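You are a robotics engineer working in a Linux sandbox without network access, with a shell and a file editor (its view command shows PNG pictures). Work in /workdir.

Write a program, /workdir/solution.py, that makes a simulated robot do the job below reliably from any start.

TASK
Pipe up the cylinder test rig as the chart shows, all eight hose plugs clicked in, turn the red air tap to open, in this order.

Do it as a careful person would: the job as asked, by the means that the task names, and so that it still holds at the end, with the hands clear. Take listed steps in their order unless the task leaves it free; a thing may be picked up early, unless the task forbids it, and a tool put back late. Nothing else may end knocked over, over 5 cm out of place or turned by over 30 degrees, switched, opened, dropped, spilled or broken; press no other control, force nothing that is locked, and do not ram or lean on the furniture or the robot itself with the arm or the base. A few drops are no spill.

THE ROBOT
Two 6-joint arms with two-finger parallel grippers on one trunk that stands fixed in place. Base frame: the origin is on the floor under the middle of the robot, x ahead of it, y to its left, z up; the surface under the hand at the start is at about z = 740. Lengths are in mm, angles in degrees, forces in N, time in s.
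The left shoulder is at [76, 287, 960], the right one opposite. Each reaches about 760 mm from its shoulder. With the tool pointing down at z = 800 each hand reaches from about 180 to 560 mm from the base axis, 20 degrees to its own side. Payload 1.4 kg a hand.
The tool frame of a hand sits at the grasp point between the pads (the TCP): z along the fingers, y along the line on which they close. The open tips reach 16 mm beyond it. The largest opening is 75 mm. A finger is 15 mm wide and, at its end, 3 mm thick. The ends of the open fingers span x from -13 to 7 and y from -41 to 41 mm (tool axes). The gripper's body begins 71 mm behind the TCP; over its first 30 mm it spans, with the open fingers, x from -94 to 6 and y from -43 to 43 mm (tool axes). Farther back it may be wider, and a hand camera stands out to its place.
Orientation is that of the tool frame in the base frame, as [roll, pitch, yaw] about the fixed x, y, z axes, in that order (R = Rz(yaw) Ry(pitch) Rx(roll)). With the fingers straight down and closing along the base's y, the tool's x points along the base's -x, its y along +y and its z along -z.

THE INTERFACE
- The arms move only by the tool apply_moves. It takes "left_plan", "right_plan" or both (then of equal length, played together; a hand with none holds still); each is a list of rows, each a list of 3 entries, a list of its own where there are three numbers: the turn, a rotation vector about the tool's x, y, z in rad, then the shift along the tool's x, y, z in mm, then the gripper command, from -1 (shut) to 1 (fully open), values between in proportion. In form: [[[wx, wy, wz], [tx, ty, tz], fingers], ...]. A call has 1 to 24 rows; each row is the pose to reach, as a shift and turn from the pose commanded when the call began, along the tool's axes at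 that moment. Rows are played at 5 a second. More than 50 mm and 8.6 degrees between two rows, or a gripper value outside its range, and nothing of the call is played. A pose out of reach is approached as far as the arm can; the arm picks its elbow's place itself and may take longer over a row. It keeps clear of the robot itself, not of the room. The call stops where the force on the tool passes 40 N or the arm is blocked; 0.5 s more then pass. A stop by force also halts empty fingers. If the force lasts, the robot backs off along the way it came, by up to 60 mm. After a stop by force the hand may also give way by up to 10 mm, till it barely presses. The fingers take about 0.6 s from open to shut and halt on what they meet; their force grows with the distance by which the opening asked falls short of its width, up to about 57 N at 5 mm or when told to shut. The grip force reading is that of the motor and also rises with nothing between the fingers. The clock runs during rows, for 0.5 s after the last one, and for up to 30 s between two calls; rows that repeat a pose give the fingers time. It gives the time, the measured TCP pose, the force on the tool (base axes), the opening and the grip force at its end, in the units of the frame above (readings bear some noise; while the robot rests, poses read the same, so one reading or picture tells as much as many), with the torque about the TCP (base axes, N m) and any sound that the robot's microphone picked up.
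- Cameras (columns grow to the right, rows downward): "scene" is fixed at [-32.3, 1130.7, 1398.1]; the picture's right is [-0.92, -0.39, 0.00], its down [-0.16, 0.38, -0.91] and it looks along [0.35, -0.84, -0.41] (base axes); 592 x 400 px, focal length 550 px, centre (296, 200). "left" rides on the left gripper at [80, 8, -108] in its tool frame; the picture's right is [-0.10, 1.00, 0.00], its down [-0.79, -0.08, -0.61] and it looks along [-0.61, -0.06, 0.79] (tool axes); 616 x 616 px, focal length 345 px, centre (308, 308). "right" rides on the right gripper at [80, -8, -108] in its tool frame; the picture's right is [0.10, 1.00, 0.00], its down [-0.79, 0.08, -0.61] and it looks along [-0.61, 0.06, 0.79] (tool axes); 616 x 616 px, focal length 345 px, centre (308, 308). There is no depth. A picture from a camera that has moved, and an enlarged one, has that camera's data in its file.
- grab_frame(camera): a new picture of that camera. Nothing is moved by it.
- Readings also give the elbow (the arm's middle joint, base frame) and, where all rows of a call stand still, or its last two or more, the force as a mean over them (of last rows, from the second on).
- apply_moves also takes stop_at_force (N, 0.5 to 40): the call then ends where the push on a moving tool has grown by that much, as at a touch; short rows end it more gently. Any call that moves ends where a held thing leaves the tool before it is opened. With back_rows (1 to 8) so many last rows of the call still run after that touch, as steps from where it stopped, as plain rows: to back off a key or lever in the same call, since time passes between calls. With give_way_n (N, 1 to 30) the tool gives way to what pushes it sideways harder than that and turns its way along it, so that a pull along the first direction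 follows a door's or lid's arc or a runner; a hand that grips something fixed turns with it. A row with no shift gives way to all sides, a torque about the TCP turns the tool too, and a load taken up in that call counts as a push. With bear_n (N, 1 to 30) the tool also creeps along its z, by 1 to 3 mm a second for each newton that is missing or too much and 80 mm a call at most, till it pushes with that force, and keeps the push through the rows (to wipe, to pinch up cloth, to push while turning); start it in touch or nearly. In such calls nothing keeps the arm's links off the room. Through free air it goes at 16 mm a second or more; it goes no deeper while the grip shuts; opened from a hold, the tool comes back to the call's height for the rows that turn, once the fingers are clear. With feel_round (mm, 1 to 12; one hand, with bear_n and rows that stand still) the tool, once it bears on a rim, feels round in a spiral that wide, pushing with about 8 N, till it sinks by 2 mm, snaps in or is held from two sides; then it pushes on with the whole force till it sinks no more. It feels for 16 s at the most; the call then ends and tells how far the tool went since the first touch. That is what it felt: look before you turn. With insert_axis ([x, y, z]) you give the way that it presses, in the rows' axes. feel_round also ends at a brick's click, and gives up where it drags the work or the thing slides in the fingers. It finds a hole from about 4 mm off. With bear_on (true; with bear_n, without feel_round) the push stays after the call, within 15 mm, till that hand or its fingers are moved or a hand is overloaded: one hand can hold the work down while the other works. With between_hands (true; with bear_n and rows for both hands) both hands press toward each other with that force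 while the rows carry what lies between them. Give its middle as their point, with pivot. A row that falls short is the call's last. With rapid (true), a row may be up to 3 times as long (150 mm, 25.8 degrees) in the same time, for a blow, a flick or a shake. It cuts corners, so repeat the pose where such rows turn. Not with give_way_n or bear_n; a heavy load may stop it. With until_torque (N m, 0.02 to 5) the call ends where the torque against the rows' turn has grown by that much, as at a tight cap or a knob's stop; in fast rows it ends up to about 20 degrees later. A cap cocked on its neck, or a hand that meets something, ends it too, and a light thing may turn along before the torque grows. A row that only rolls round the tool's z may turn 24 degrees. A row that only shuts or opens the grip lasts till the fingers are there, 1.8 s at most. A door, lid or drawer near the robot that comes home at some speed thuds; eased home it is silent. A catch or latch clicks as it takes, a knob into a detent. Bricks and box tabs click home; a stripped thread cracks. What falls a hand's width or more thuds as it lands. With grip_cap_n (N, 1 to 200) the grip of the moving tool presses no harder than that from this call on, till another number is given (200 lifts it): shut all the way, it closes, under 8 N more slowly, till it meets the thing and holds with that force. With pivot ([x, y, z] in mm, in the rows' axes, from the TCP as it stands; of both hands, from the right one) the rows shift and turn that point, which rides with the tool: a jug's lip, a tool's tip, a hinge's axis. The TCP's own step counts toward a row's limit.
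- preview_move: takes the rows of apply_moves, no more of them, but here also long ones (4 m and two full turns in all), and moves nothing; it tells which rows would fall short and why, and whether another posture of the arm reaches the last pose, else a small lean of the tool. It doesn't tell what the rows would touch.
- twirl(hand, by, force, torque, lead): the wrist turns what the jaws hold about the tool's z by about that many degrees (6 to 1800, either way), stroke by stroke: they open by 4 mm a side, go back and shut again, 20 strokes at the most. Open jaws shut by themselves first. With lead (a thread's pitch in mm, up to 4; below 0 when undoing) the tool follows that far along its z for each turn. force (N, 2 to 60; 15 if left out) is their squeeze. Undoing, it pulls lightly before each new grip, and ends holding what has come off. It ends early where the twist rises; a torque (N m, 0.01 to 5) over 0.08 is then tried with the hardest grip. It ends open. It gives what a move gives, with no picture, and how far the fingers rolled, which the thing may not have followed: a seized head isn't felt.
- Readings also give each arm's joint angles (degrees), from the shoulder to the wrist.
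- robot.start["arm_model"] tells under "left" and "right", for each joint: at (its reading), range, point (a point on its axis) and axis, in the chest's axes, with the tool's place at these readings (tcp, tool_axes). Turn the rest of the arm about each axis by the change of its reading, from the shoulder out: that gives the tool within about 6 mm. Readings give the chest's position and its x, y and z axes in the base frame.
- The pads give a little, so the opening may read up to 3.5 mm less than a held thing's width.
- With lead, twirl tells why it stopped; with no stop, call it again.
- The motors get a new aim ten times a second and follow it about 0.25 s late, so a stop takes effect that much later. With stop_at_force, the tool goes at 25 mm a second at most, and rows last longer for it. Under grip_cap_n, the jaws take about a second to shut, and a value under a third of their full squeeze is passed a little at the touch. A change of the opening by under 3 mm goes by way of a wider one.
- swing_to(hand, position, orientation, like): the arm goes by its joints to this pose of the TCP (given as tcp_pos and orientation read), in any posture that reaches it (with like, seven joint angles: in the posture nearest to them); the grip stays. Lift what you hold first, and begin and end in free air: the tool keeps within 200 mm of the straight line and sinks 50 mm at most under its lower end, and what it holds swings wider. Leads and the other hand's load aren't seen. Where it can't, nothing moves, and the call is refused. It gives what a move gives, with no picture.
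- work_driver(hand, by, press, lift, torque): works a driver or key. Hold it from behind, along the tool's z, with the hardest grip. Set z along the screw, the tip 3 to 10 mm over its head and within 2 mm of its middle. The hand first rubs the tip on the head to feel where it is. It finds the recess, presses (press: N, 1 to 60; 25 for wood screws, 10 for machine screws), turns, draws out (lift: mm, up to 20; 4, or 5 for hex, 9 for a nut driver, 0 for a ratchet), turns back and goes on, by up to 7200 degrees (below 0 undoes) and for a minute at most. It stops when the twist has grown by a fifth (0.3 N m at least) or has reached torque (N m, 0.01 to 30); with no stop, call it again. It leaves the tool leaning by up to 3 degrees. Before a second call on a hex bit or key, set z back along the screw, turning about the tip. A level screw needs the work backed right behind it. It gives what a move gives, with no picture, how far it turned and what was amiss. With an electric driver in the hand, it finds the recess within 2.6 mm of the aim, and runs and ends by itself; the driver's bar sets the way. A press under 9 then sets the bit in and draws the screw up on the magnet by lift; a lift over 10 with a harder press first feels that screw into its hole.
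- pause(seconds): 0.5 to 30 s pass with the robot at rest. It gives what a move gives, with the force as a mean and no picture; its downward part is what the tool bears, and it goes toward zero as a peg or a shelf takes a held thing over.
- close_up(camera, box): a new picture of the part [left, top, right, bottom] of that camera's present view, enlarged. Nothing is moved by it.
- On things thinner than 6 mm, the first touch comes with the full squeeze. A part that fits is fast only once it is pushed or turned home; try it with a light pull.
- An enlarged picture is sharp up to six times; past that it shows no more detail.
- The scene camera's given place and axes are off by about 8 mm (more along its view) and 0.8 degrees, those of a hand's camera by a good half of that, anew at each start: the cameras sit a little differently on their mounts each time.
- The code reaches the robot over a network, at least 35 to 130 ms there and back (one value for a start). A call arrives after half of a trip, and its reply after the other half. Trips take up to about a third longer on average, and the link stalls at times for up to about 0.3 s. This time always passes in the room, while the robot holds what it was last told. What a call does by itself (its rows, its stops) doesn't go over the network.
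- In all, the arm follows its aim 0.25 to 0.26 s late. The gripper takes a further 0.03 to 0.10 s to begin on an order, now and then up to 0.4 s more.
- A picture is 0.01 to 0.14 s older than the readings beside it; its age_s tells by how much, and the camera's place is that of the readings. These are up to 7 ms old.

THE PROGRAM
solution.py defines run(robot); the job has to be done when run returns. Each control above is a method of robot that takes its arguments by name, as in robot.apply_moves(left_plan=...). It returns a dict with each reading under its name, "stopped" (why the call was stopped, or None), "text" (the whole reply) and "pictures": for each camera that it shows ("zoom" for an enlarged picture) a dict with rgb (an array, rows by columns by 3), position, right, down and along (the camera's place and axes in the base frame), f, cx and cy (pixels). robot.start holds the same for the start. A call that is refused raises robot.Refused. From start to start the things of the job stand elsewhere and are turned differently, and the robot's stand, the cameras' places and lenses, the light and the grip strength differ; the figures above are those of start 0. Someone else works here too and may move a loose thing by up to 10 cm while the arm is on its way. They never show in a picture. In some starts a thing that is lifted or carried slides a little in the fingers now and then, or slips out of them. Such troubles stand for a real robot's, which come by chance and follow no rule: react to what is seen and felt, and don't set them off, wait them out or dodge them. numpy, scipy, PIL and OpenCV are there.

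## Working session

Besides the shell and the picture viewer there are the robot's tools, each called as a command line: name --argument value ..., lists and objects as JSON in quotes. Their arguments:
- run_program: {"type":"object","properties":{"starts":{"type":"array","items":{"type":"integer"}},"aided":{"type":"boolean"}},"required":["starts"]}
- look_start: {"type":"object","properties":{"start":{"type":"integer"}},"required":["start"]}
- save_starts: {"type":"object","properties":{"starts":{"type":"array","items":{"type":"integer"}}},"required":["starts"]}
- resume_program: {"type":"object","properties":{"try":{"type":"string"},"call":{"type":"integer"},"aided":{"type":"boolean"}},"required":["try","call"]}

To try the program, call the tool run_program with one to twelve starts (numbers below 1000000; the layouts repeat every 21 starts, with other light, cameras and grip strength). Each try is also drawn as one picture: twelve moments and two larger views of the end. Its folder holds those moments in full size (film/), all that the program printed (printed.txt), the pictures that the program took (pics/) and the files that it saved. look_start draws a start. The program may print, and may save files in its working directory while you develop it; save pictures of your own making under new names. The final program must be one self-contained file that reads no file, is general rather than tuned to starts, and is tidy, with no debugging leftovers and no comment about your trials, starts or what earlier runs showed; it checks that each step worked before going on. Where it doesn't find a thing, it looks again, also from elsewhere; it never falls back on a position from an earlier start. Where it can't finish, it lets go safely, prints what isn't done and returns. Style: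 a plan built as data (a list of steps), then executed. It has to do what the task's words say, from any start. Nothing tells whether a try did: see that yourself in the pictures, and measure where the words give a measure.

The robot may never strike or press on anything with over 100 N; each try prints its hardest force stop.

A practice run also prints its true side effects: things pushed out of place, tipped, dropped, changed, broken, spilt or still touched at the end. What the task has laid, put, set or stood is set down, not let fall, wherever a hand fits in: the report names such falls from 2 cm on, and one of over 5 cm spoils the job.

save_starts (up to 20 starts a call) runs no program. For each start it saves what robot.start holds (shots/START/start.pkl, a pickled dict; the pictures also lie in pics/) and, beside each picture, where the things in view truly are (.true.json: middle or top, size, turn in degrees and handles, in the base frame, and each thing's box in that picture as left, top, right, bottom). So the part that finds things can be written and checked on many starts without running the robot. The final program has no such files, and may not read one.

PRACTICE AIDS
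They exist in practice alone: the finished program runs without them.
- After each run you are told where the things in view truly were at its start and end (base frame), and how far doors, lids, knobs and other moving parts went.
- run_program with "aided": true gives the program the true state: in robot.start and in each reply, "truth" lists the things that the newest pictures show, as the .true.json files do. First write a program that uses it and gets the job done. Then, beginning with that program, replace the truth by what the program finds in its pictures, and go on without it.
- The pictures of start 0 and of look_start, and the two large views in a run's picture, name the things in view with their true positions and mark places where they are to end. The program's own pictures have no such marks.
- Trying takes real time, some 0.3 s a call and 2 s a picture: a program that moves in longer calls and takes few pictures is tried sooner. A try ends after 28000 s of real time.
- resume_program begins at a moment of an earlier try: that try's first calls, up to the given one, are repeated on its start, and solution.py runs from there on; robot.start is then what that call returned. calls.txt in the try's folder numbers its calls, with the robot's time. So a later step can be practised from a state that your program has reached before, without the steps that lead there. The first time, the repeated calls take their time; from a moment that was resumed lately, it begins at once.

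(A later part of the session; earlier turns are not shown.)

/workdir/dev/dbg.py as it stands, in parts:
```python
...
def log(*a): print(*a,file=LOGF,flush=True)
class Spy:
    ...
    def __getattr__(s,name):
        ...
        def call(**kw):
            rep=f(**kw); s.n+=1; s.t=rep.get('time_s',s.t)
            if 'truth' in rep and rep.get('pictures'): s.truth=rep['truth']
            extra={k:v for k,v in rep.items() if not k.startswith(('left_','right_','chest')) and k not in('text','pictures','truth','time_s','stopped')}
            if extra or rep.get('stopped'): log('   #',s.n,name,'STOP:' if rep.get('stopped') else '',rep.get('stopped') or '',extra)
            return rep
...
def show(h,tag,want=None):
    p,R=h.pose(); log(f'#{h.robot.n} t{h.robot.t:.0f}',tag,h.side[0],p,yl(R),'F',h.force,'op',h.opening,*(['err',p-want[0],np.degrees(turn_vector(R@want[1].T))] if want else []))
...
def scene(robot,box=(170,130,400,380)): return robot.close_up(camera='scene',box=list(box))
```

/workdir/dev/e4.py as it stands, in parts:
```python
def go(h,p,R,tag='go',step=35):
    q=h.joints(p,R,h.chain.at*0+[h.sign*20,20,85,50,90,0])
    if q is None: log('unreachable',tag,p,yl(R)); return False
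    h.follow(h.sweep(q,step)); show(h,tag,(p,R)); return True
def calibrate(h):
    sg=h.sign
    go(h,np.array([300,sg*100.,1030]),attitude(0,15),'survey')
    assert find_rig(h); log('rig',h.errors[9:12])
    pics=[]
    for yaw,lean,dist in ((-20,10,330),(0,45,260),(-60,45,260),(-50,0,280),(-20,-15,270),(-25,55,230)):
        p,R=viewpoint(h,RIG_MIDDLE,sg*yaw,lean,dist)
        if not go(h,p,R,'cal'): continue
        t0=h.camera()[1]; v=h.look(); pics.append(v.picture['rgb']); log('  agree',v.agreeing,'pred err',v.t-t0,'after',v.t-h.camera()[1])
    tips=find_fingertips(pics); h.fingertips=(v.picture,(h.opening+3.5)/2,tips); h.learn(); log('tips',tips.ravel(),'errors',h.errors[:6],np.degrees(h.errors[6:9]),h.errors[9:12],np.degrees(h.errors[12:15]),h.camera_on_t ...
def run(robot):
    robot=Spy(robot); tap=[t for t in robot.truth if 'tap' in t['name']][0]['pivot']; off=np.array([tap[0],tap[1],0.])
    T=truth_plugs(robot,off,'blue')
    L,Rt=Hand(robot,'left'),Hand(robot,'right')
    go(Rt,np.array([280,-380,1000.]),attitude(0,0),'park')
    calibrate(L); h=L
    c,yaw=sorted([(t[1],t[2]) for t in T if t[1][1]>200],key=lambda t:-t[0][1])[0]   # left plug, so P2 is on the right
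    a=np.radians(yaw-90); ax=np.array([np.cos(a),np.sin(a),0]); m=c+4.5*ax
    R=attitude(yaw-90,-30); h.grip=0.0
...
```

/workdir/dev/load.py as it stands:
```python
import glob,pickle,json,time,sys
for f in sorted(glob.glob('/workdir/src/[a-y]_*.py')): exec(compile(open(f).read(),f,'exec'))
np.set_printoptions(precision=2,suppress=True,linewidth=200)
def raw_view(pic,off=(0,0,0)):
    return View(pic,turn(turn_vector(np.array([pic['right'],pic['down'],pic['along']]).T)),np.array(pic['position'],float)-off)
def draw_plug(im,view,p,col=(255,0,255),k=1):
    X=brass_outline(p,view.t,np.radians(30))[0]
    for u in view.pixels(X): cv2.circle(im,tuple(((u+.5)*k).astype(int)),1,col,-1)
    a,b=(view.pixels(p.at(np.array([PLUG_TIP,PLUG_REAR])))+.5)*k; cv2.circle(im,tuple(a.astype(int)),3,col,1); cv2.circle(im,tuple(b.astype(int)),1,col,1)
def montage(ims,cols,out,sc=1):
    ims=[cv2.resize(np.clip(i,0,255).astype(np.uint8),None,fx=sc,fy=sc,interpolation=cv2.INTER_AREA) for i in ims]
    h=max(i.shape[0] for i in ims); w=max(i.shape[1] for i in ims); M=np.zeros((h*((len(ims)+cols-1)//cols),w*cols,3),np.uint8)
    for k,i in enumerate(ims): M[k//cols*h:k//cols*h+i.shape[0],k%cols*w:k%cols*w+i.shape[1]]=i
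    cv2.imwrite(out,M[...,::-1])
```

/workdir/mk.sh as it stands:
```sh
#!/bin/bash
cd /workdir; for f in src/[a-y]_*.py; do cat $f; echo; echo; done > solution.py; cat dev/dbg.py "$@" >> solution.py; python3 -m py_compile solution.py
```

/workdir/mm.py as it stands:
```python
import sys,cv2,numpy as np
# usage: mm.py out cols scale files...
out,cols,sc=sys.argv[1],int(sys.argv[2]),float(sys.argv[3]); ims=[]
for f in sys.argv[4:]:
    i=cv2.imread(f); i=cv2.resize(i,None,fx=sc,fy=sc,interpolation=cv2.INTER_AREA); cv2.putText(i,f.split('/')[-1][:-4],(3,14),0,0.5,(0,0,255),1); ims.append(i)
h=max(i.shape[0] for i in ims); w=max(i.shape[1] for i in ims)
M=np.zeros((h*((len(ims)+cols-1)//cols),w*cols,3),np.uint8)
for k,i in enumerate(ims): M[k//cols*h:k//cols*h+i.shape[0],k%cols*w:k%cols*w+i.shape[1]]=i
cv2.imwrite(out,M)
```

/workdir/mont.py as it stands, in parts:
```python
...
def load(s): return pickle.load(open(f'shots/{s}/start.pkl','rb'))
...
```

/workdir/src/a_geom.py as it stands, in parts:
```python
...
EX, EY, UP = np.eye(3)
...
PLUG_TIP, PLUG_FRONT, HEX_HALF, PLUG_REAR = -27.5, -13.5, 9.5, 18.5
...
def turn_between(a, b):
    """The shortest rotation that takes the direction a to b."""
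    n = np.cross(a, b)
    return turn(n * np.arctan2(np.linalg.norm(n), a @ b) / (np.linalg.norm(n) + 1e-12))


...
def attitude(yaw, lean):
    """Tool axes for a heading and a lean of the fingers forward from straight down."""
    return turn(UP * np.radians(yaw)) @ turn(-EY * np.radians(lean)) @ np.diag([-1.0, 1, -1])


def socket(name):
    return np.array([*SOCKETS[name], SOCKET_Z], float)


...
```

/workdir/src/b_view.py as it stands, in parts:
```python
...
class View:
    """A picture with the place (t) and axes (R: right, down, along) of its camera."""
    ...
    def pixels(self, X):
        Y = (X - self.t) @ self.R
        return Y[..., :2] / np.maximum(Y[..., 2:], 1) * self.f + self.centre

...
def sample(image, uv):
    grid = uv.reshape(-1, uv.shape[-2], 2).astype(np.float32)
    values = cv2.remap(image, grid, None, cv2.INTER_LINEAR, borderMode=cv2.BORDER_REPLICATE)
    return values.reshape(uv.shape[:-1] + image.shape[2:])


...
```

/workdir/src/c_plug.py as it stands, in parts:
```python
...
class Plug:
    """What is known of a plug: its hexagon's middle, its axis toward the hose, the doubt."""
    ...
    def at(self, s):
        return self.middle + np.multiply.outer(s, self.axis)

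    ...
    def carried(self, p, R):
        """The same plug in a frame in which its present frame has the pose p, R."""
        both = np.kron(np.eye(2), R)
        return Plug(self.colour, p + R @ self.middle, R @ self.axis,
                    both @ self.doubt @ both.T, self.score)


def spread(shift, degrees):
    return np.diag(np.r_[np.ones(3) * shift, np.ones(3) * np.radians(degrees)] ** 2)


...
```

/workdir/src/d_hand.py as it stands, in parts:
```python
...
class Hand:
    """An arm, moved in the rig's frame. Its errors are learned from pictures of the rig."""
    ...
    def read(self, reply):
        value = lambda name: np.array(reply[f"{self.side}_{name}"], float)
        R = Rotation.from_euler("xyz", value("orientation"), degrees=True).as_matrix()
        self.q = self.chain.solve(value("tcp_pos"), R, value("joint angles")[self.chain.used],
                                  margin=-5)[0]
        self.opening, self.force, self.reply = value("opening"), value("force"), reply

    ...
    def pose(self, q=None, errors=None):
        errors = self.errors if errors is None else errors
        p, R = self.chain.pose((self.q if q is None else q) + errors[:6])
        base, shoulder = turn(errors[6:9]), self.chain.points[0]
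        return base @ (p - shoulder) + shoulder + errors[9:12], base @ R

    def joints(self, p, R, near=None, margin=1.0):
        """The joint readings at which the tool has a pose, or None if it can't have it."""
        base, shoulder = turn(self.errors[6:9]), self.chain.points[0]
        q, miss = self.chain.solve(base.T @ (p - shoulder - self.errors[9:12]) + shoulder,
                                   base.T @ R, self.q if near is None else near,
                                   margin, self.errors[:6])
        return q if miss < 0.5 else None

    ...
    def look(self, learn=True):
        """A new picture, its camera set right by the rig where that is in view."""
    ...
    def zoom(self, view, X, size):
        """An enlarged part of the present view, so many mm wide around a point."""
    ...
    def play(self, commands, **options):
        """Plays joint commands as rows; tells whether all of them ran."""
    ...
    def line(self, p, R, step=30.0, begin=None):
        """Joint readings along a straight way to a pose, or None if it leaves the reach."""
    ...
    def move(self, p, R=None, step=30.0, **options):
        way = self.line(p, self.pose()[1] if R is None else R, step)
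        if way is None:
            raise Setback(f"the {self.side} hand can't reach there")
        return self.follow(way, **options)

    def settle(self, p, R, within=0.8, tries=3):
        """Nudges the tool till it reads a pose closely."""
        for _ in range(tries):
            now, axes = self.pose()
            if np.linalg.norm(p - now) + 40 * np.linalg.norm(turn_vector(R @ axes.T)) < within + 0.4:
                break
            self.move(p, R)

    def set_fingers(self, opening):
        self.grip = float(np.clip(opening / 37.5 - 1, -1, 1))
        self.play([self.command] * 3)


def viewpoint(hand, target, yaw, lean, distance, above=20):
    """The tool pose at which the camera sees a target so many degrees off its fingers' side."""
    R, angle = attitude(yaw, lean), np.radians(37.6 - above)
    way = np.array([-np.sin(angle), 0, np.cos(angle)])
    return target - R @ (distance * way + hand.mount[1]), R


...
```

View /workdir/runs/006_start0/film.png

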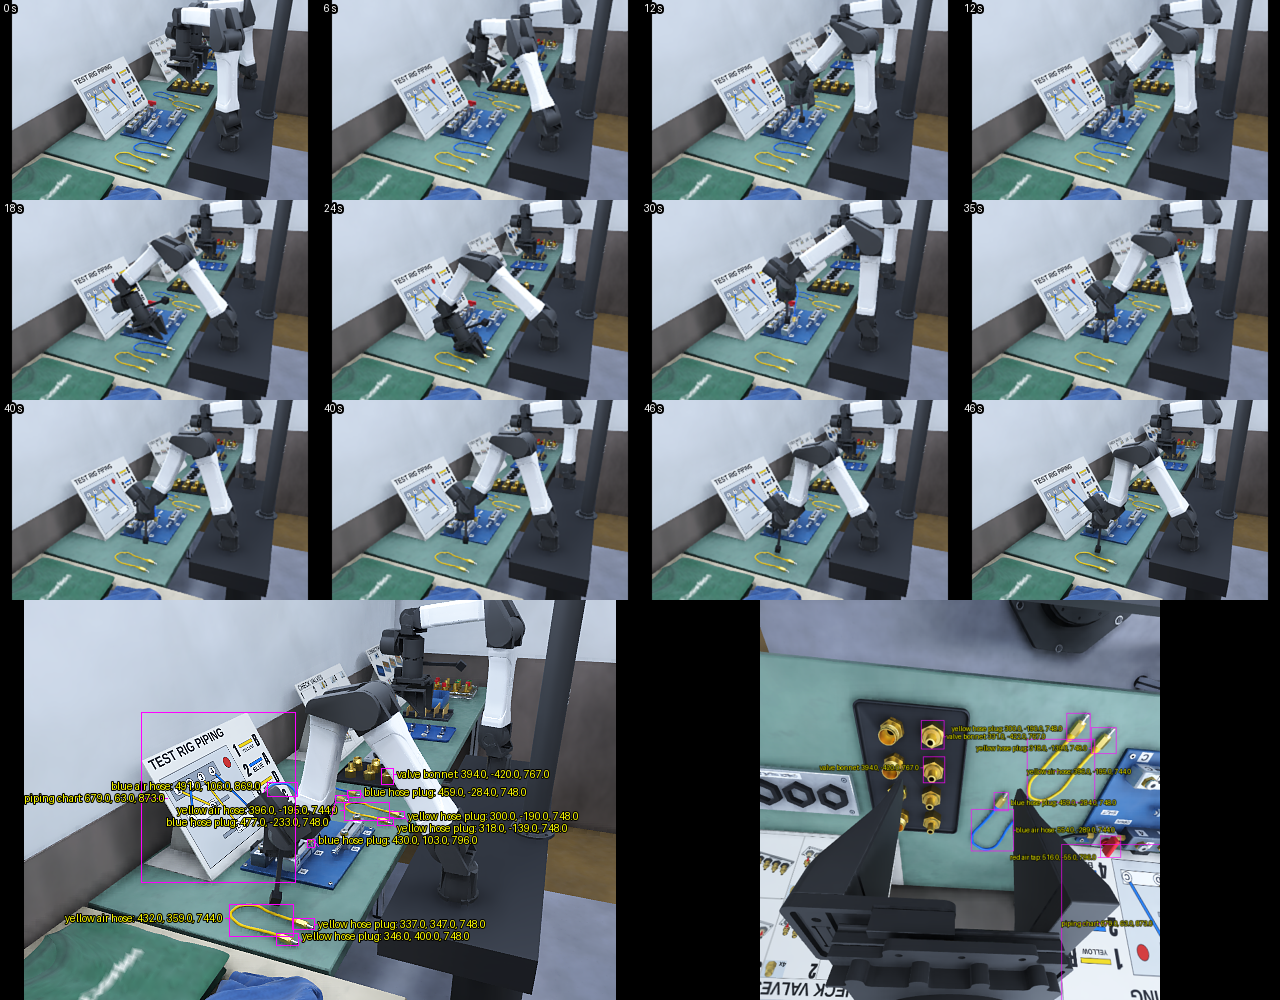

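```bash
cd /workdir && P=runs/006_start0/pics; python3 mm.py view/a.png 3 0.7 $P/017_left.png $P/025_zoom.png $P/027_zoom.png $P/030_left.png $P/031_zoom.png $P/042_zoom.png; cat runs/004_start0/printed.txt | cut -c1-250 | head -30
```

```text
1 swing left t 1.1 p [333.8 236.1 903.9] dp [ 3.8 -0.9  3.9] dR [-0.4 -1.1 -0.1] F [1.5, -0.6, 2.0] T [-0.01, -0.04, 0.01] op 75.2 0.0 q [11.3, 12.6, 0.0, 107.9, 58.3, 89.9, 11.2] 
2 go left t 2.5 p [314.6 236.1 798.7] dp [ 0.6 -0.5  0.7] dR [ 0.1 -0.7 -0.1] F [-5.3, 0.6, 1.2] T [0.03, -0.07, -0.04] op 40.8 0.0 q [10.6, 42.8, 0.0, 98.5, 62.7, 86.6, 7.8] 
3 go left t 3.6 p [314.8 236.3 798.7] dp [ 0.8 -0.3  0.7] dR [ 0.1 -0.8 -0.1] F [-4.0, 1.5, 1.2] T [0.03, -0.08, -0.02] op 40.8 0.1 q [10.6, 42.8, 0.0, 98.5, 62.7, 86.6, 7.8] 
5 go left t 6.1 p [315.4 236.2 755.8] dp [ 1.4 -0.4  3.8] dR [ 0.2 -0.3 -0.1] F [-2.7, 0.1, 1.5] T [0.04, 0.03, 0.0] op 40.8 0.0 q [10.6, 49.5, 0.0, 98.4, 56.6, 86.6, 7.8] 
8 go left t 8.1 p [315.8 235.  754.9] dp [ 1.8 -1.6  2.9] dR [-0.2 -0.1  0.1] F [-2.4, 0.2, 1.5] T [0.0, -0.03, 0.0] op 12.8 56.9 q [10.6, 49.8, 0.0, 98.1, 56.7, 86.2, 7.8] 
10 go left t 9.2 p [312.9 236.6 803.6] dp [-1.1  0.  -4.4] dR [-0.1  0.4  0.1] F [1.7, -1.1, -2.4] T [-0.03, -0.05, 0.07] op 12.8 56.9 q [10.4, 42.9, 0.0, 97.7, 64.5, 86.3, 7.7] 
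    blue air hose [393.0, 260.0, 764.0] None None None [[322.0, 238.0, 796.0], [437.0, 237.0, 769.0], [446.0, 277.0, 749.0], [327.0, 294.0, 748.0]]
    blue hose plug [305.0, 295.0, 747.0] 86.0 89 [736.0, 758.0] 
    blue hose plug [300.0, 238.0, 796.0] 90.0 91 [787.0, 805.0] 
    blue air hose [554.0, -289.0, 744.0] None None None [[479.0, -291.0, 748.0], [591.0, -324.0, 743.0], [610.0, -283.0, 743.0], [497.0, -240.0, 748.0]]
    blue hose plug [477.0, -233.0, 748.0] 71.0 90 [740.0, 756.0] 
    blue hose plug [459.0, -284.0, 748.0] 70.0 90 [740.0, 756.0] 
    blue t-shirt [268.0, 653.0, 766.0] None None None [[173.0, 788.0, 749.0], [234.0, 506.0, 742.0], [384.0, 520.0, 758.0], [347.0, 744.0, 745.0]]
12 go left t 12.5 p [353.1 236.8 826.5] dp [-0.9  0.2 -1.5] dR [-0.4  0.5 -0. ] F [0.8, 1.3, 0.1] T [-0.04, 0.06, -0.05] op 12.8 56.7 q [21.0, 9.9, 0.0, 174.2, -67.1, 108.7, 9.7] 
    blue air hose [372.0, 289.0, 870.0] None None None [[365.0, 241.0, 827.0], [365.0, 241.0, 827.0], [375.0, 332.0, 892.0], [375.0, 332.0, 892.0]]
    blue hose plug [365.0, 288.0, 762.0] 87.0 14 [738.0, 787.0] 
    blue hose plug [364.0, 241.0, 805.0] 92.0 3 [782.0, 829.0] 
    blue air hose [554.0, -289.0, 744.0] None None None [[479.0, -291.0, 748.0], [591.0, -324.0, 743.0], [610.0, -283.0, 743.0], [497.0, -240.0, 748.0]]
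    blue hose plug [477.0, -233.0, 748.0] 71.0 90 [740.0, 756.0] 
    blue hose plug [459.0, -284.0, 748.0] 70.0 90 [740.0, 756.0] 
    blue t-shirt [268.0, 653.0, 766.0] None None None [[173.0, 788.0, 749.0], [234.0, 506.0, 742.0], [384.0, 520.0, 758.0], [347.0, 744.0, 745.0]]
15 go left t 14.0 p [371.4 236.8 941. ] dp [-2.6  0.2 -7. ] dR [-0.   1.2 -0.1] F [0.7, -0.3, -2.5] T [-0.06, -0.1, 0.03] op 12.8 57.5 q [19.1, -27.6, 0.0, 156.2, -11.1, 106.9, 8.7] 
    blue air hose [392.0, 293.0, 969.0] None None None [[382.0, 239.0, 940.0], [382.0, 239.0, 940.0], [395.0, 336.0, 990.0], [395.0, 336.0, 982.0]]
    blue hose plug [389.0, 292.0, 853.0] 88.0 12 [829.0, 877.0] 
    blue hose plug [381.0, 238.0, 918.0] 92.0 3 [895.0, 942.0] 
    blue air hose [554.0, -289.0, 744.0] None None None [[479.0, -291.0, 748.0], [591.0, -324.0, 743.0], [610.0, -283.0, 743.0], [497.0, -240.0, 748.0]]
    blue hose plug [477.0, -233.0, 748.0] 71.0 90 [740.0, 756.0] 
    blue hose plug [459.0, -284.0, 748.0] 70.0 90 [740.0, 756.0] 
18 go left t 16.2 p [ 371.5  236.  1047.1] dp [-2.5 -0.6 -0.9] dR [-0.1  0.2 -0. ] F [-5.3, 0.2, -4.9] T [0.0, -0.04, 0.04] op 12.8 56.3 q [12.1, 3.3, 0.0, 85.7, 71.7, 94.0, 11.4] 
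    blue air hose [463.0, 267.0, 1019.0] None None None [[381.0, 238.0, 1044.0], [381.0, 238.0, 1044.0], [502.0, 278.0, 1043.0], [502.0, 292.0, 1017.0]]
```

View /workdir/view/a.png

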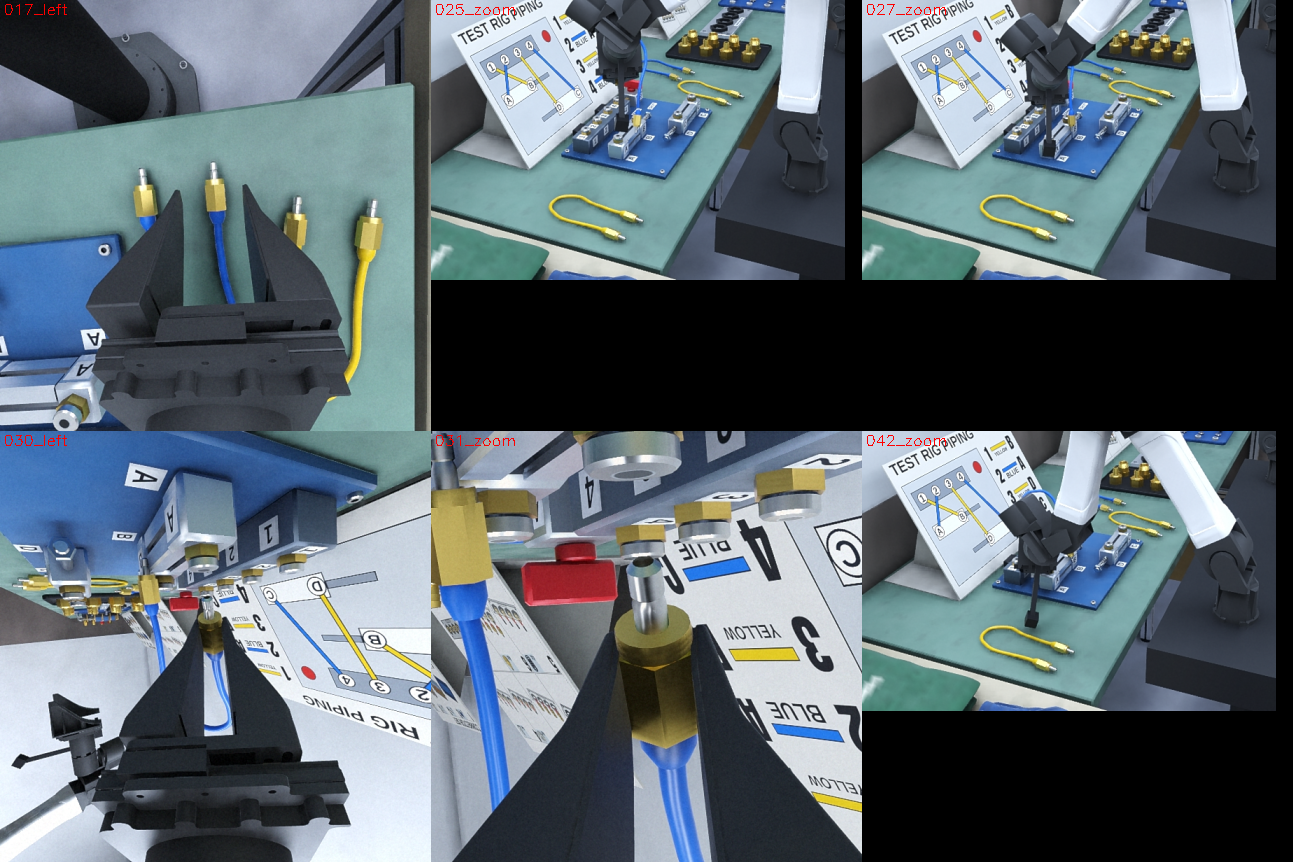

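```bash
cd /workdir && python3 - <<'E'
s=open('dev/dbg.py').read()
s=s.replace("if not k.startswith(('left_','right_','chest')) and k not in('text','pictures','truth','time_s','stopped')}","if not k.startswith(('left_','right_','chest','left joints','right joints','taken','stops so far','stopped')) and 'times; it has' not in k and k not in('text','pictures','truth','time_s')}")
e=open('dev/e4.py').read()
open('dev/dbg.py','w').write(s+e[:e.index('def run(robot)')].replace("((-20,10,330),(0,45,260),(-60,45,260),(-50,0,280),(-20,-15,270),(-25,55,230))","((-20,10,330),(0,45,260),(-60,45,260),(-55,15,300),(-20,-5,340),(-25,50,280))"))
open('dev/e4.py','w').write(e[e.index('def run(robot)'):])
E
cat > dev/e5.py <<'E'
def run(robot):
    robot=Spy(robot); L,Rt=Hand(robot,'left'),Hand(robot,'right')
    go(Rt,np.array([280,-380,1000.]),attitude(0,0),'park'); calibrate(L)
    go(L,np.array([-200,420,1000.]),attitude(0,0),'park'); calibrate(Rt)
    P=np.array([-150,150,960.])
    go(Rt,np.array([-200,-200,1000.]),attitude(0,0),'park')
    for RL,g in ((attitude(0,0),75),(attitude(0,0),0),(attitude(-90,0),14)):
        go(L,P,RL); L.set_fingers(g)
        for tgt,d in ((P+[0,0,70],380),(P+[0,0,10],260)):
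            # camera looks horizontally along +y
            go(Rt,*viewpoint(Rt,tgt,85,65,d,above=14))
            v=Rt.look(False); z=Rt.zoom(v,tgt,300 if d>300 else 90)
            p,R=L.pose(); REC.append((z.picture,R.T@z.R,R.T@(z.t-p)))
    pickle.dump(REC,open('rec.pkl','wb'))
E
./mk.sh dev/e5.py
```

```text
(no output)
```

run_program --starts '[0]'

```text
start 0: the program ran to its end; ended at 62 s after 49 calls; force stops 0; side effects: none; picture: runs/007_start0/film.png
truly, at the start (base frame, mm): yellow air hose middle [432.0, 359.0, 744.0]; yellow hose plug middle [346.0, 400.0, 748.0], turned 81.0 degrees; yellow hose plug middle [337.0, 347.0, 748.0], turned 81.0 degrees; blue air hose middle [396.0, 261.0, 744.0]; blue hose plug middle [305.0, 291.0, 748.0], turned 88.0 degrees; blue hose plug middle [303.0, 237.0, 748.0], turned 88.0 degrees; yellow air hose middle [396.0, -195.0, 744.0]; yellow hose plug middle [318.0, -139.0, 748.0], turned 71.0 degrees; yellow hose plug middle [300.0, -190.0, 748.0], turned 71.0 degrees; blue air hose middle [554.0, -289.0, 744.0]; blue hose plug middle [477.0, -233.0, 748.0], turned 71.0 degrees; blue hose plug middle [459.0, -284.0, 748.0], turned 70.0 degrees; red air tap middle [516.0, -55.0, 796.0], turned to 0.0 degrees (shut 0.0, open -90.0); valve bonnet middle [331.0, -422.0, 767.0], turned 90.0 degrees; valve bonnet middle [394.0, -420.0, 767.0], turned 85.0 degrees
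truly, at the end (base frame, mm): yellow air hose middle [432.0, 359.0, 744.0]; yellow hose plug middle [346.0, 400.0, 748.0], turned 81.0 degrees; yellow hose plug middle [337.0, 347.0, 748.0], turned 81.0 degrees; blue air hose middle [396.0, 261.0, 744.0]; blue hose plug middle [305.0, 291.0, 748.0], turned 88.0 degrees; blue hose plug middle [303.0, 237.0, 748.0], turned 88.0 degrees; yellow air hose middle [396.0, -195.0, 744.0]; yellow hose plug middle [318.0, -139.0, 748.0], turned 71.0 degrees; yellow hose plug middle [300.0, -190.0, 748.0], turned 71.0 degrees; blue air hose middle [554.0, -289.0, 744.0]; blue hose plug middle [477.0, -233.0, 748.0], turned 71.0 degrees; blue hose plug middle [459.0, -284.0, 748.0], turned 70.0 degrees; red air tap middle [516.0, -55.0, 796.0], turned to 0.0 degrees (shut 0.0, open -90.0); piping chart middle [679.0, 63.0, 873.0], turned -92.0 degrees
truly, parts that move: red air tap turns from 0 (shut) to -90 (open) degrees: 0 at the start, 0 to 0 on the way, 0 at the end
```

```bash
cd /workdir && grep -E "tips|unreach|agree" runs/007_start0/log.txt | cut -c1-200; cat > dev/v1.py <<'E'
exec(open('/workdir/dev/load.py').read())
ims=[]
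for k,(pic,R,t) in enumerate(pickle.load(open('runs/007_start0/rec.pkl','rb'))):
    v=View(pic,R,t); n=616
    side=k<4; near=k%2
    u,w=np.meshgrid(np.linspace(-1,1,n),np.linspace(-1,1,n))
    h=45 if near else 150; zc=-10 if near else -90
    X=np.dstack([u*h,u*0+(-38 if k<2 else 0),w*h+zc]) if side else np.dstack([u*0,u*h,w*h+zc])
    im=np.clip(255*(sample(pic['rgb'].astype(np.float32),v.pixels(X))/255)**.6,0,255).astype(np.uint8).copy()
    st=10 if near else 50
    for a in range(-300,300,st):
        x=int((a/h+1)/2*n); y=int(((a-zc)/h+1)/2*n); c=(255,0,0) if a==0 else (255,255,0)
        cv2.line(im,(x,0),(x,n),c,1); cv2.line(im,(0,y),(n,y),c,1)
    ims.append(im); print(k,t)
montage([ims[i] for i in (2,3,0,1,4,5)][:len(ims)],3,'view/a.png',.8)
E
python3 dev/v1.py
```

```text
  agree 309 pred err [-2.  -6.6  1.9] after [ 0.2 -0.1  0.1]
  agree 278 pred err [ 1.5  1.7 -3.4] after [ 0.   0.  -0.2]
  agree 286 pred err [ 1.2 -1.5 -0.4] after [ 0.  -0.1 -0. ]
  agree 294 pred err [0.5 0.7 0.2] after [0.2 0.3 0.1]
unreachable cal [-76.8 104.4 986.3] [-20.  -5.   0.]
  agree 250 pred err [-0.   0.6  0.2] after [0.  0.3 0.1]
tips [209.8 274.5 395.  259.5] errors [0.1 0.1 0.6 1.7 0.5 4.1] [ 0.2 -0.5 -0.2] [-510.9   59.    -2.1] [ 0.2  0.1 -0.1] [  80.9   10.8 -110.1]
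unreachable cal [-125.4   98.2  969.2] [20. 10.  0.]
  agree 264 pred err [ 4.6  1.2 -3.2] after [ 0.1  0.  -0.1]
  agree 252 pred err [-2.3  1.3 -1.2] after [-0.1  0.2 -0.3]
  agree 269 pred err [ 1.5 -0.   2.6] after [ 0.3 -0.4  0.1]
unreachable cal [-77.2 115.8 986.7] [20. -5.  0.]
  agree 201 pred err [-0.1 -0.8 -0.7] after [-0.  -0.3 -0.2]
tips [214.5 274.8 399.7 290. ] errors [ 0.  -0.3  0.6  0.6  0.5  0.8] [-0.1 -0.1  0. ] [-516.3   55.1   -2.8] [-0.3  0.3 -0.1] [  85.5   -9.1 -106.3]
0 [  30.91 -379.21  -70.7 ]
1 [  21.78 -257.72   -7.05]
2 [  34.03 -378.71  -73.15]
3 [  22.96 -259.77   -9.24]
4 [-380.03  -33.46  -79.23]
5 [-259.7   -22.36  -14.62]
```

View /workdir/view/a.png

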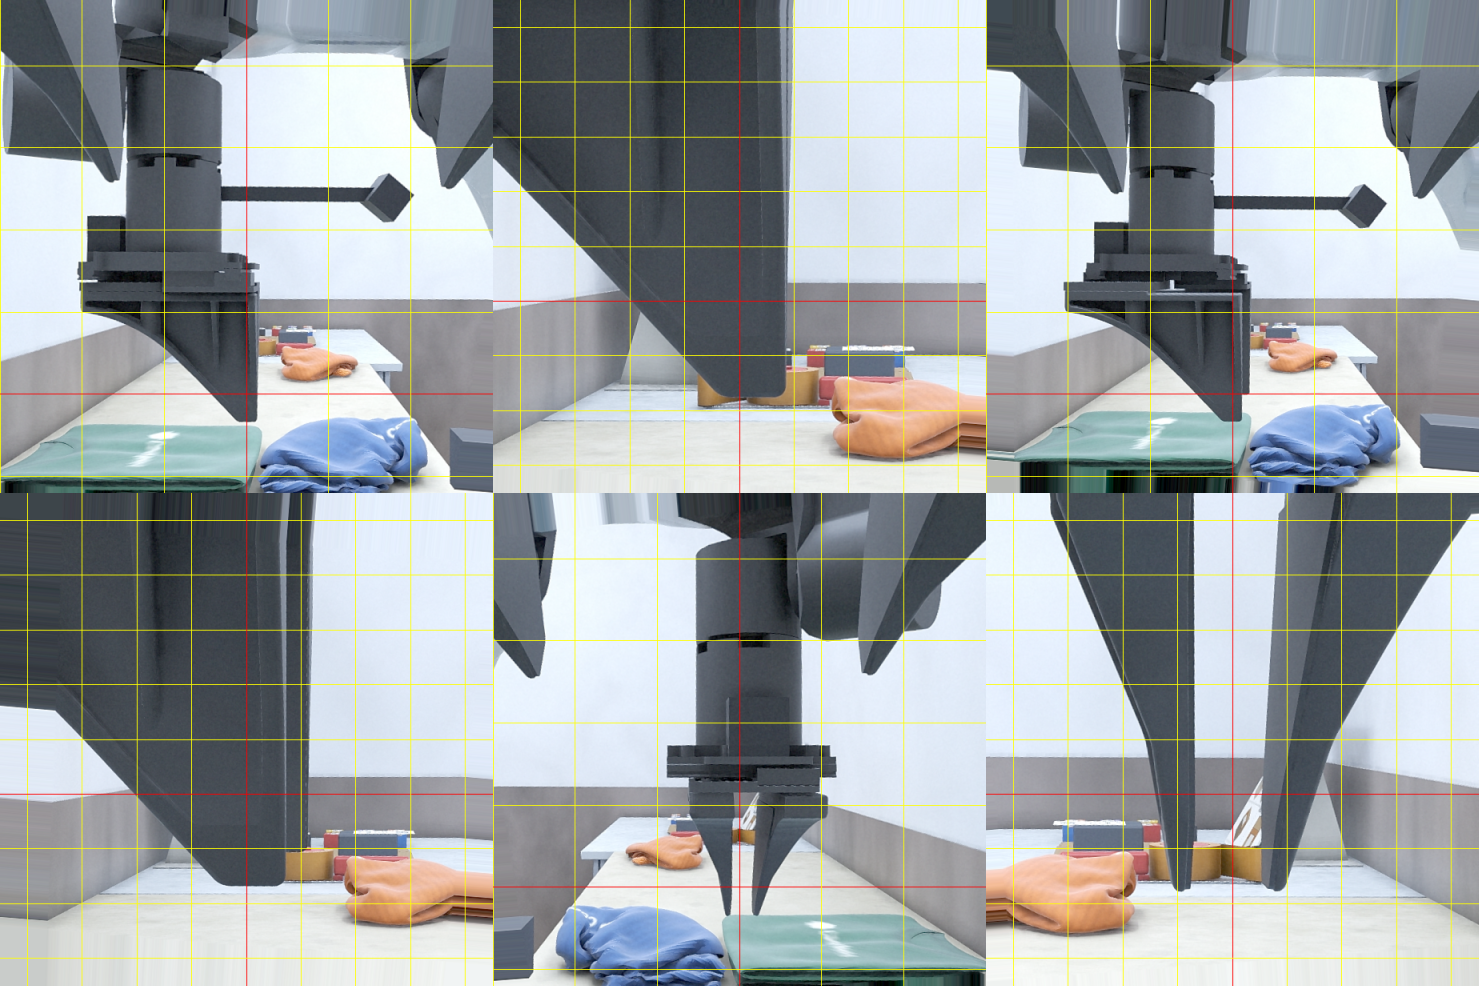

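```bash
cd /workdir && sed -i "s/if 'truth' in rep and rep.get('pictures'): s.truth/if 'truth' in rep: s.truth/" dev/dbg.py && cat >> dev/dbg.py <<'E'
def true_plug(robot,off,colour,near,hint=None):
    ts=[t for t in robot.truth if 'plug' in t['name'] and colour in t['name']]
    if not ts: return None
    t=min(ts,key=lambda t:np.linalg.norm(np.array(t['centre'])-off-near))
    a=np.radians(t['yaw']-90); k=np.radians(t['tilt']); ax=np.array([np.cos(a)*np.sin(k),np.sin(a)*np.sin(k),np.cos(k)])
    return Plug(colour,np.array(t['centre'])-off+4.5*ax,ax,spread(1,2))
def in_tool(h,pl):
    p,R=h.pose(); a=R.T@pl.axis
    return np.r_[R.T@(pl.middle-p),np.degrees(np.arctan2(-a[0],-a[2])),np.degrees(np.arcsin(a[1]))]
E
cat > dev/e6.py <<'E'
def run(robot):
    robot=Spy(robot); tap=[t for t in robot.truth if 'tap' in t['name']][0]['pivot']; off=np.array([tap[0],tap[1],0.])
    L,Rt=Hand(robot,'left'),Hand(robot,'right')
    go(Rt,np.array([280,-380,1000.]),attitude(0,0),'park'); calibrate(L); h=L
    near=np.array([-210,345,748.]); h.grip=0.; go(h,near+[0,0,100],attitude(0,-30)); scene(robot)
    for lean,fw,z in ((-30,0,759),(-30,5,759),(-30,-5,759),(-25,0,759),(-30,0,761),(-35,0,759),(-15,0,759),(0,-2,759),(-30,9,759)):
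        pl=true_plug(robot,off,'blue',near); near=pl.middle; yaw=np.degrees(np.arctan2(pl.axis[1],pl.axis[0])); R=attitude(yaw,lean)
        g=np.r_[(pl.middle+fw*pl.axis)[:2],z]
        h.move(g+[0,0,15],R); h.settle(g+[0,0,15],R); h.move(g,R,step=5); h.settle(g,R)
        log('--- lean',lean,'fw',fw,'z',z,'got',h.pose()[0]-g,'F',h.force,'before',in_tool(h,true_plug(robot,off,'blue',near)))
        h.set_fingers(0); h.play([h.command]*3); log(' shut',h.opening,h.reply['left_finger_force'],in_tool(h,true_plug(robot,off,'blue',near)))
        for up in (15,50,100):
            h.move(g+[0,0,up],R); log('  up',up,h.opening,in_tool(h,true_plug(robot,off,'blue',h.pose()[0])))
        h.move(g+[0,0,20],R); h.move(g+[0,0,1],R,step=5); h.set_fingers(37); h.move(g+[0,0,30],R)
E
./mk.sh dev/e6.py
```

```text
(no output)
```

run_program --starts '[0]' --aided true

```text
start 0: the program ran to its end; ended at 175 s after 144 calls; force stops 0; side effects: none; picture: runs/008_start0/film.png
truly, at the start (base frame, mm): yellow air hose middle [432.0, 359.0, 744.0]; yellow hose plug middle [346.0, 400.0, 748.0], turned 81.0 degrees; yellow hose plug middle [337.0, 347.0, 748.0], turned 81.0 degrees; blue air hose middle [396.0, 261.0, 744.0]; blue hose plug middle [305.0, 291.0, 748.0], turned 88.0 degrees; blue hose plug middle [303.0, 237.0, 748.0], turned 88.0 degrees; yellow air hose middle [396.0, -195.0, 744.0]; yellow hose plug middle [318.0, -139.0, 748.0], turned 71.0 degrees; yellow hose plug middle [300.0, -190.0, 748.0], turned 71.0 degrees; blue air hose middle [554.0, -289.0, 744.0]; blue hose plug middle [477.0, -233.0, 748.0], turned 71.0 degrees; blue hose plug middle [459.0, -284.0, 748.0], turned 70.0 degrees; red air tap middle [516.0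, -55.0, 796.0], turned to 0.0 degrees (shut 0.0, open -90.0); valve bonnet middle [331.0, -422.0, 767.0], turned 90.0 degrees; valve bonnet middle [394.0, -420.0, 767.0], turned 85.0 degrees
truly, at the end (base frame, mm): yellow air hose middle [432.0, 359.0, 744.0]; yellow hose plug middle [346.0, 400.0, 748.0], turned 81.0 degrees; yellow hose plug middle [337.0, 347.0, 748.0], turned 81.0 degrees; blue air hose middle [395.0, 265.0, 744.0]; blue hose plug middle [303.0, 279.0, 748.0], turned 97.0 degrees; blue hose plug middle [305.0, 238.0, 748.0], turned 91.0 degrees; yellow air hose middle [396.0, -195.0, 744.0]; yellow hose plug middle [318.0, -139.0, 748.0], turned 71.0 degrees; yellow hose plug middle [300.0, -190.0, 748.0], turned 71.0 degrees; blue air hose middle [554.0, -289.0, 744.0]; blue hose plug middle [477.0, -233.0, 748.0], turned 71.0 degrees; blue hose plug middle [459.0, -284.0, 748.0], turned 70.0 degrees; red air tap middle [516.0, -55.0, 796.0], turned to 0.0 degrees (shut 0.0, open -90.0); valve bonnet middle [331.0, -422.0, 767.0], turned 90.0 degrees; valve bonnet middle [394.0, -420.0, 767.0], turned 85.0 degrees; valve body middle [330.0, -487.0, 764.0], turned -83.0 degrees
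truly, parts that move: red air tap turns from 0 (shut) to -90 (open) degrees: 0 at the start, 0 to 0 on the way, 0 at the end
```

```bash
cd /workdir && sed -n '/^---/,$p' runs/008_start0/log.txt | cut -c1-200
```

```text
--- lean -30 fw 0 z 759 got [ 0.7  0.8 -0.3] F [-2.9 -0.2  1.7] before [-4.8 -0.8  9.6 60.  -0.1]
 shut 12.8 57.1 [-5.  -2.2  9.6 59.9 -0.2]
  up 15 12.8 [-4.5 -1.   9.7 59.9  0. ]
  up 50 12.8 [-5.2 -0.4  9.6 60.2  0. ]
  up 100 12.8 [-4.5 -1.3  9.4 60.1 -0.1]
--- lean -30 fw 5 z 759 got [ 0.2 -0.2 -0.4] F [ 0.8 -0.7  1.7] before [-0.8  0.3 11.7 60.   0. ]
 shut 12.8 57.2 [-0.9 -2.2 11.6 59.9  0.1]
  up 15 12.8 [-1.7 -2.6 12.5 59.6  0. ]
  up 50 12.8 [-1.5 -1.9 11.9 60.1  0.1]
  up 100 12.8 [-1.3 -1.6 12.3 60.1  0.1]
--- lean -30 fw -5 z 759 got [-0.3  0.2 -0.5] F [ 0.5 -0.6  0.2] before [-9.8 -0.2  6.4 59.9  0. ]
 shut 12.8 57.6 [-9.9 -1.3  6.3 59.8  0. ]
  up 15 12.8 [-9.9 -1.7  6.4 60.4 -0. ]
  up 50 12.8 [-10.   -1.3   6.8  60.   -0.1]
  up 100 12.8 [-10.   -1.    6.1  60.    0. ]
--- lean -25 fw 0 z 759 got [ 0.8 -0.2  0.2] F [ 0.5 -0.2  1.2] before [-3.9  0.2 10.5 65.2 -0.1]
 shut 12.8 56.8 [-3.9 -1.  10.5 65.2  0.1]
  up 15 12.8 [-4.3 -0.6 10.8 64.9  1. ]
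  up 50 12.8 [-3.8 -1.1 10.8 64.9  0.7]
  up 100 12.8 [-3.9 -1.5 10.9 65.8 -0. ]
--- lean -30 fw 0 z 761 got [-0.6 -0.1  0.6] F [-2.   0.2  1.4] before [-7.3  0.1 11.5 59.8  0. ]
 shut 12.8 56.9 [-6.7 -2.  12.  59.9 -1. ]
  up 15 12.8 [-7.4 -2.2 12.6 59.7 -1. ]
  up 50 12.8 [-7.2 -1.6 12.  59.8 -1. ]
  up 100 12.8 [-6.1  0.  12.4 59.7 -0.8]
--- lean -35 fw 0 z 759 got [-0.3 -0.4  0.1] F [-1.6  0.2  1.7] before [-6.6  0.4  8.9 55.1  0.2]
 shut 12.8 57.5 [-6.4 -0.8  9.  55.2  0.2]
  up 15 12.8 [-6.4 -1.1  9.6 55.3  0. ]
  up 50 12.8 [-6.1 -1.6  9.2 54.9 -0.2]
  up 100 12.8 [-5.9 -0.8 10.3 55.  -0. ]
--- lean -15 fw 0 z 759 got [-1.5 -0.7 -0.8] F [1.  1.  0.6] before [-4.2  0.6  9.5 74.8  0.1]
 shut 12.8 57.0 [-4.5 -0.3  8.9 74.8  0.2]
  up 15 12.8 [-4.  -1.6  8.7 74.7 -0. ]
  up 50 12.8 [-4.2 -1.7  8.6 74.8 -0. ]
  up 100 12.8 [-4.6 -1.   8.7 74.8  0.1]
--- lean 0 fw -2 z 759 got [ 0.5 -0.6  0.2] F [ 0.2  0.5 -1. ] before [-1.5  0.6 11.2 90.  -0.3]
 shut 12.8 57.0 [-0.2 -1.4 10.8 90.3  0.6]
  up 15 12.8 [-0.2 -0.8 10.5 89.7 -0.1]
  up 50 12.8 [ 0.2 -0.7 11.  89.7 -0. ]
  up 100 12.8 [ 0.3 -1.1 11.  90.8 -0.1]
--- lean -30 fw 9 z 759 got [ 0.3 -0.   0.2] F [-2.8 -0.5  1.1] before [ 2.5  0.1 14.4 60.1 -0. ]
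 shut 12.8 57.0 [ 2.6 -2.2 14.5 60.1 -0. ]
  up 15 12.8 [ 2.3 -1.1 14.7 60.   0.1]
  up 50 12.8 [ 2.8 -1.2 14.8 60.4 -0. ]
  up 100 12.8 [ 2.4 -0.9 14.6 60.   0. ]
```

```bash
cd /workdir && cat >> dev/dbg.py <<'E'
def aim(held,tip,yaw):
    al=np.degrees(np.arctan2(-held.axis[0],-held.axis[2])); R=attitude(yaw,al); R=turn_between(R@held.axis,UP)@R
    return tip-R@held.at(PLUG_TIP),R
def true_held(h,off,colour):
    p,R=h.pose(); return true_plug(h.robot,off,colour,p).carried(-R.T@p,R.T)
def tp(robot,off,colour,maxy=None):
    return ' '.join(f"{np.array(t['centre'])-off}y{t['yaw']:.0f}t{t['tilt']}" for t in robot.truth if 'plug' in t['name'] and colour in t['name'] and not(t['tilt']==90 and t['centre'][2]==748))
def pick_true(h,off,colour,near,lean=-30):
    pl=true_plug(h.robot,off,colour,near); yaw=np.degrees(np.arctan2(pl.axis[1],pl.axis[0])); R=attitude(yaw,lean); g=np.r_[(pl.middle+1*pl.axis)[:2],759]
    h.grip=0.; go(h,g+[0,0,100],R); h.move(g+[0,0,15],R); h.settle(g+[0,0,15],R); h.move(g,R,step=5); h.settle(g,R); h.set_fingers(0); h.look(False)
    log('picked',in_tool(h,true_plug(h.robot,off,colour,g))); h.move(g+[0,0,130],R); log('lifted',in_tool(h,true_plug(h.robot,off,colour,h.pose()[0])))
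E
cat > dev/e7.py <<'E'
def run(robot):
    robot=Spy(robot); tap=[t for t in robot.truth if 'tap' in t['name']][0]['pivot']; off=np.array([tap[0],tap[1],0.])
    L,Rt=Hand(robot,'left'),Hand(robot,'right')
    go(Rt,np.array([280,-380,1000.]),attitude(0,0),'park'); calibrate(L); h=L; scene(robot)
    pick_true(h,off,'blue',np.array([-210,345,748.])); held=true_held(h,off,'blue')
    S=socket('A'); Y=-65
    go(h,*aim(held,S+[-100,80,120],-20),'carry'); h.look(); log(in_tool(h,true_plug(robot,off,'blue',h.pose()[0])),tp(robot,off,'blue'))
    go(h,*aim(held,S+[-20,30,120],Y),'carry'); h.look(); log(in_tool(h,true_plug(robot,off,'blue',h.pose()[0])),tp(robot,off,'blue'))
    for hgt in (50,15,4):
        held=true_held(h,off,'blue'); w=aim(held,S+[0,0,hgt],Y); h.move(*w,step=10); h.settle(*w); show(h,'hov',w); v=h.look(); h.zoom(v,h.pose()[0]+[0,0,-15],75); h.look(False); log(tp(robot,off,'blue'))
    pickle.dump((L.errors,L.mount,L.sightings,L.fingertips,held.middle,held.axis),open('rec.pkl','wb'))
    p0,R0=w; q0=h.q
    for d in (4,8,12,16,20,24,28,32,38,44):
        q=h.joints(p0-[0,0,d],R0); lead=np.sign(q-q0)*h.PLAY
        h.chain.pose(q); keep=h.command; h.play([q+lead]*2); h.command=q+lead; show(h,f'push{d}',(p0,R0)); log('      ',tp(robot,off,'blue'))
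        if h.reply['stopped'] or 'click' in h.reply['text']: log(h.reply['text']); break
    v=h.look(); h.zoom(v,h.pose()[0]+[0,0,-15],75); scene(robot)
E
./mk.sh dev/e7.py
```

```text
(no output)
```

run_program --starts '[0]' --aided true

```text
start 0: the program ran to its end; ended at 64 s after 64 calls; force stops 0; side effects: tr plug is still touched; picture: runs/009_start0/film.png
truly, at the start (base frame, mm): yellow air hose middle [432.0, 359.0, 744.0]; yellow hose plug middle [346.0, 400.0, 748.0], turned 81.0 degrees; yellow hose plug middle [337.0, 347.0, 748.0], turned 81.0 degrees; blue air hose middle [396.0, 261.0, 744.0]; blue hose plug middle [305.0, 291.0, 748.0], turned 88.0 degrees; blue hose plug middle [303.0, 237.0, 748.0], turned 88.0 degrees; yellow air hose middle [396.0, -195.0, 744.0]; yellow hose plug middle [318.0, -139.0, 748.0], turned 71.0 degrees; yellow hose plug middle [300.0, -190.0, 748.0], turned 71.0 degrees; blue air hose middle [554.0, -289.0, 744.0]; blue hose plug middle [477.0, -233.0, 748.0], turned 71.0 degrees; blue hose plug middle [459.0, -284.0, 748.0], turned 70.0 degrees; red air tap middle [516.0, -55.0, 796.0], turned to 0.0 degrees (shut 0.0, open -90.0); valve bonnet middle [331.0, -422.0, 767.0], turned 90.0 degrees; valve bonnet middle [394.0, -420.0, 767.0], turned 85.0 degrees
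truly, at the end (base frame, mm): yellow air hose middle [432.0, 359.0, 744.0]; yellow hose plug middle [346.0, 400.0, 748.0], turned 81.0 degrees; yellow hose plug middle [337.0, 347.0, 748.0], turned 81.0 degrees; blue air hose middle [409.0, 166.0, 875.0]; blue hose plug middle [461.0, 173.0, 801.0], turned 25.0 degrees; blue hose plug middle [401.0, 154.0, 773.0], turned 23.0 degrees; yellow air hose middle [396.0, -195.0, 744.0]; yellow hose plug middle [318.0, -139.0, 748.0], turned 71.0 degrees; yellow hose plug middle [300.0, -190.0, 748.0], turned 71.0 degrees; blue air hose middle [554.0, -289.0, 744.0]; blue hose plug middle [477.0, -233.0, 748.0], turned 71.0 degrees; blue hose plug middle [459.0, -284.0, 748.0], turned 70.0 degrees; red air tap middle [516.0, -55.0, 796.0], turned to 0.0 degrees (shut 0.0, open -90.0); piping chart middle [679.0, 63.0, 873.0], turned -92.0 degrees; valve bonnet middle [331.0, -422.0, 767.0], turned 90.0 degrees; valve bonnet middle [394.0, -420.0, 767.0], turned 85.0 degrees
truly, parts that move: red air tap turns from 0 (shut) to -90 (open) degrees: 0 at the start, 0 to 0 on the way, 0 at the end
```

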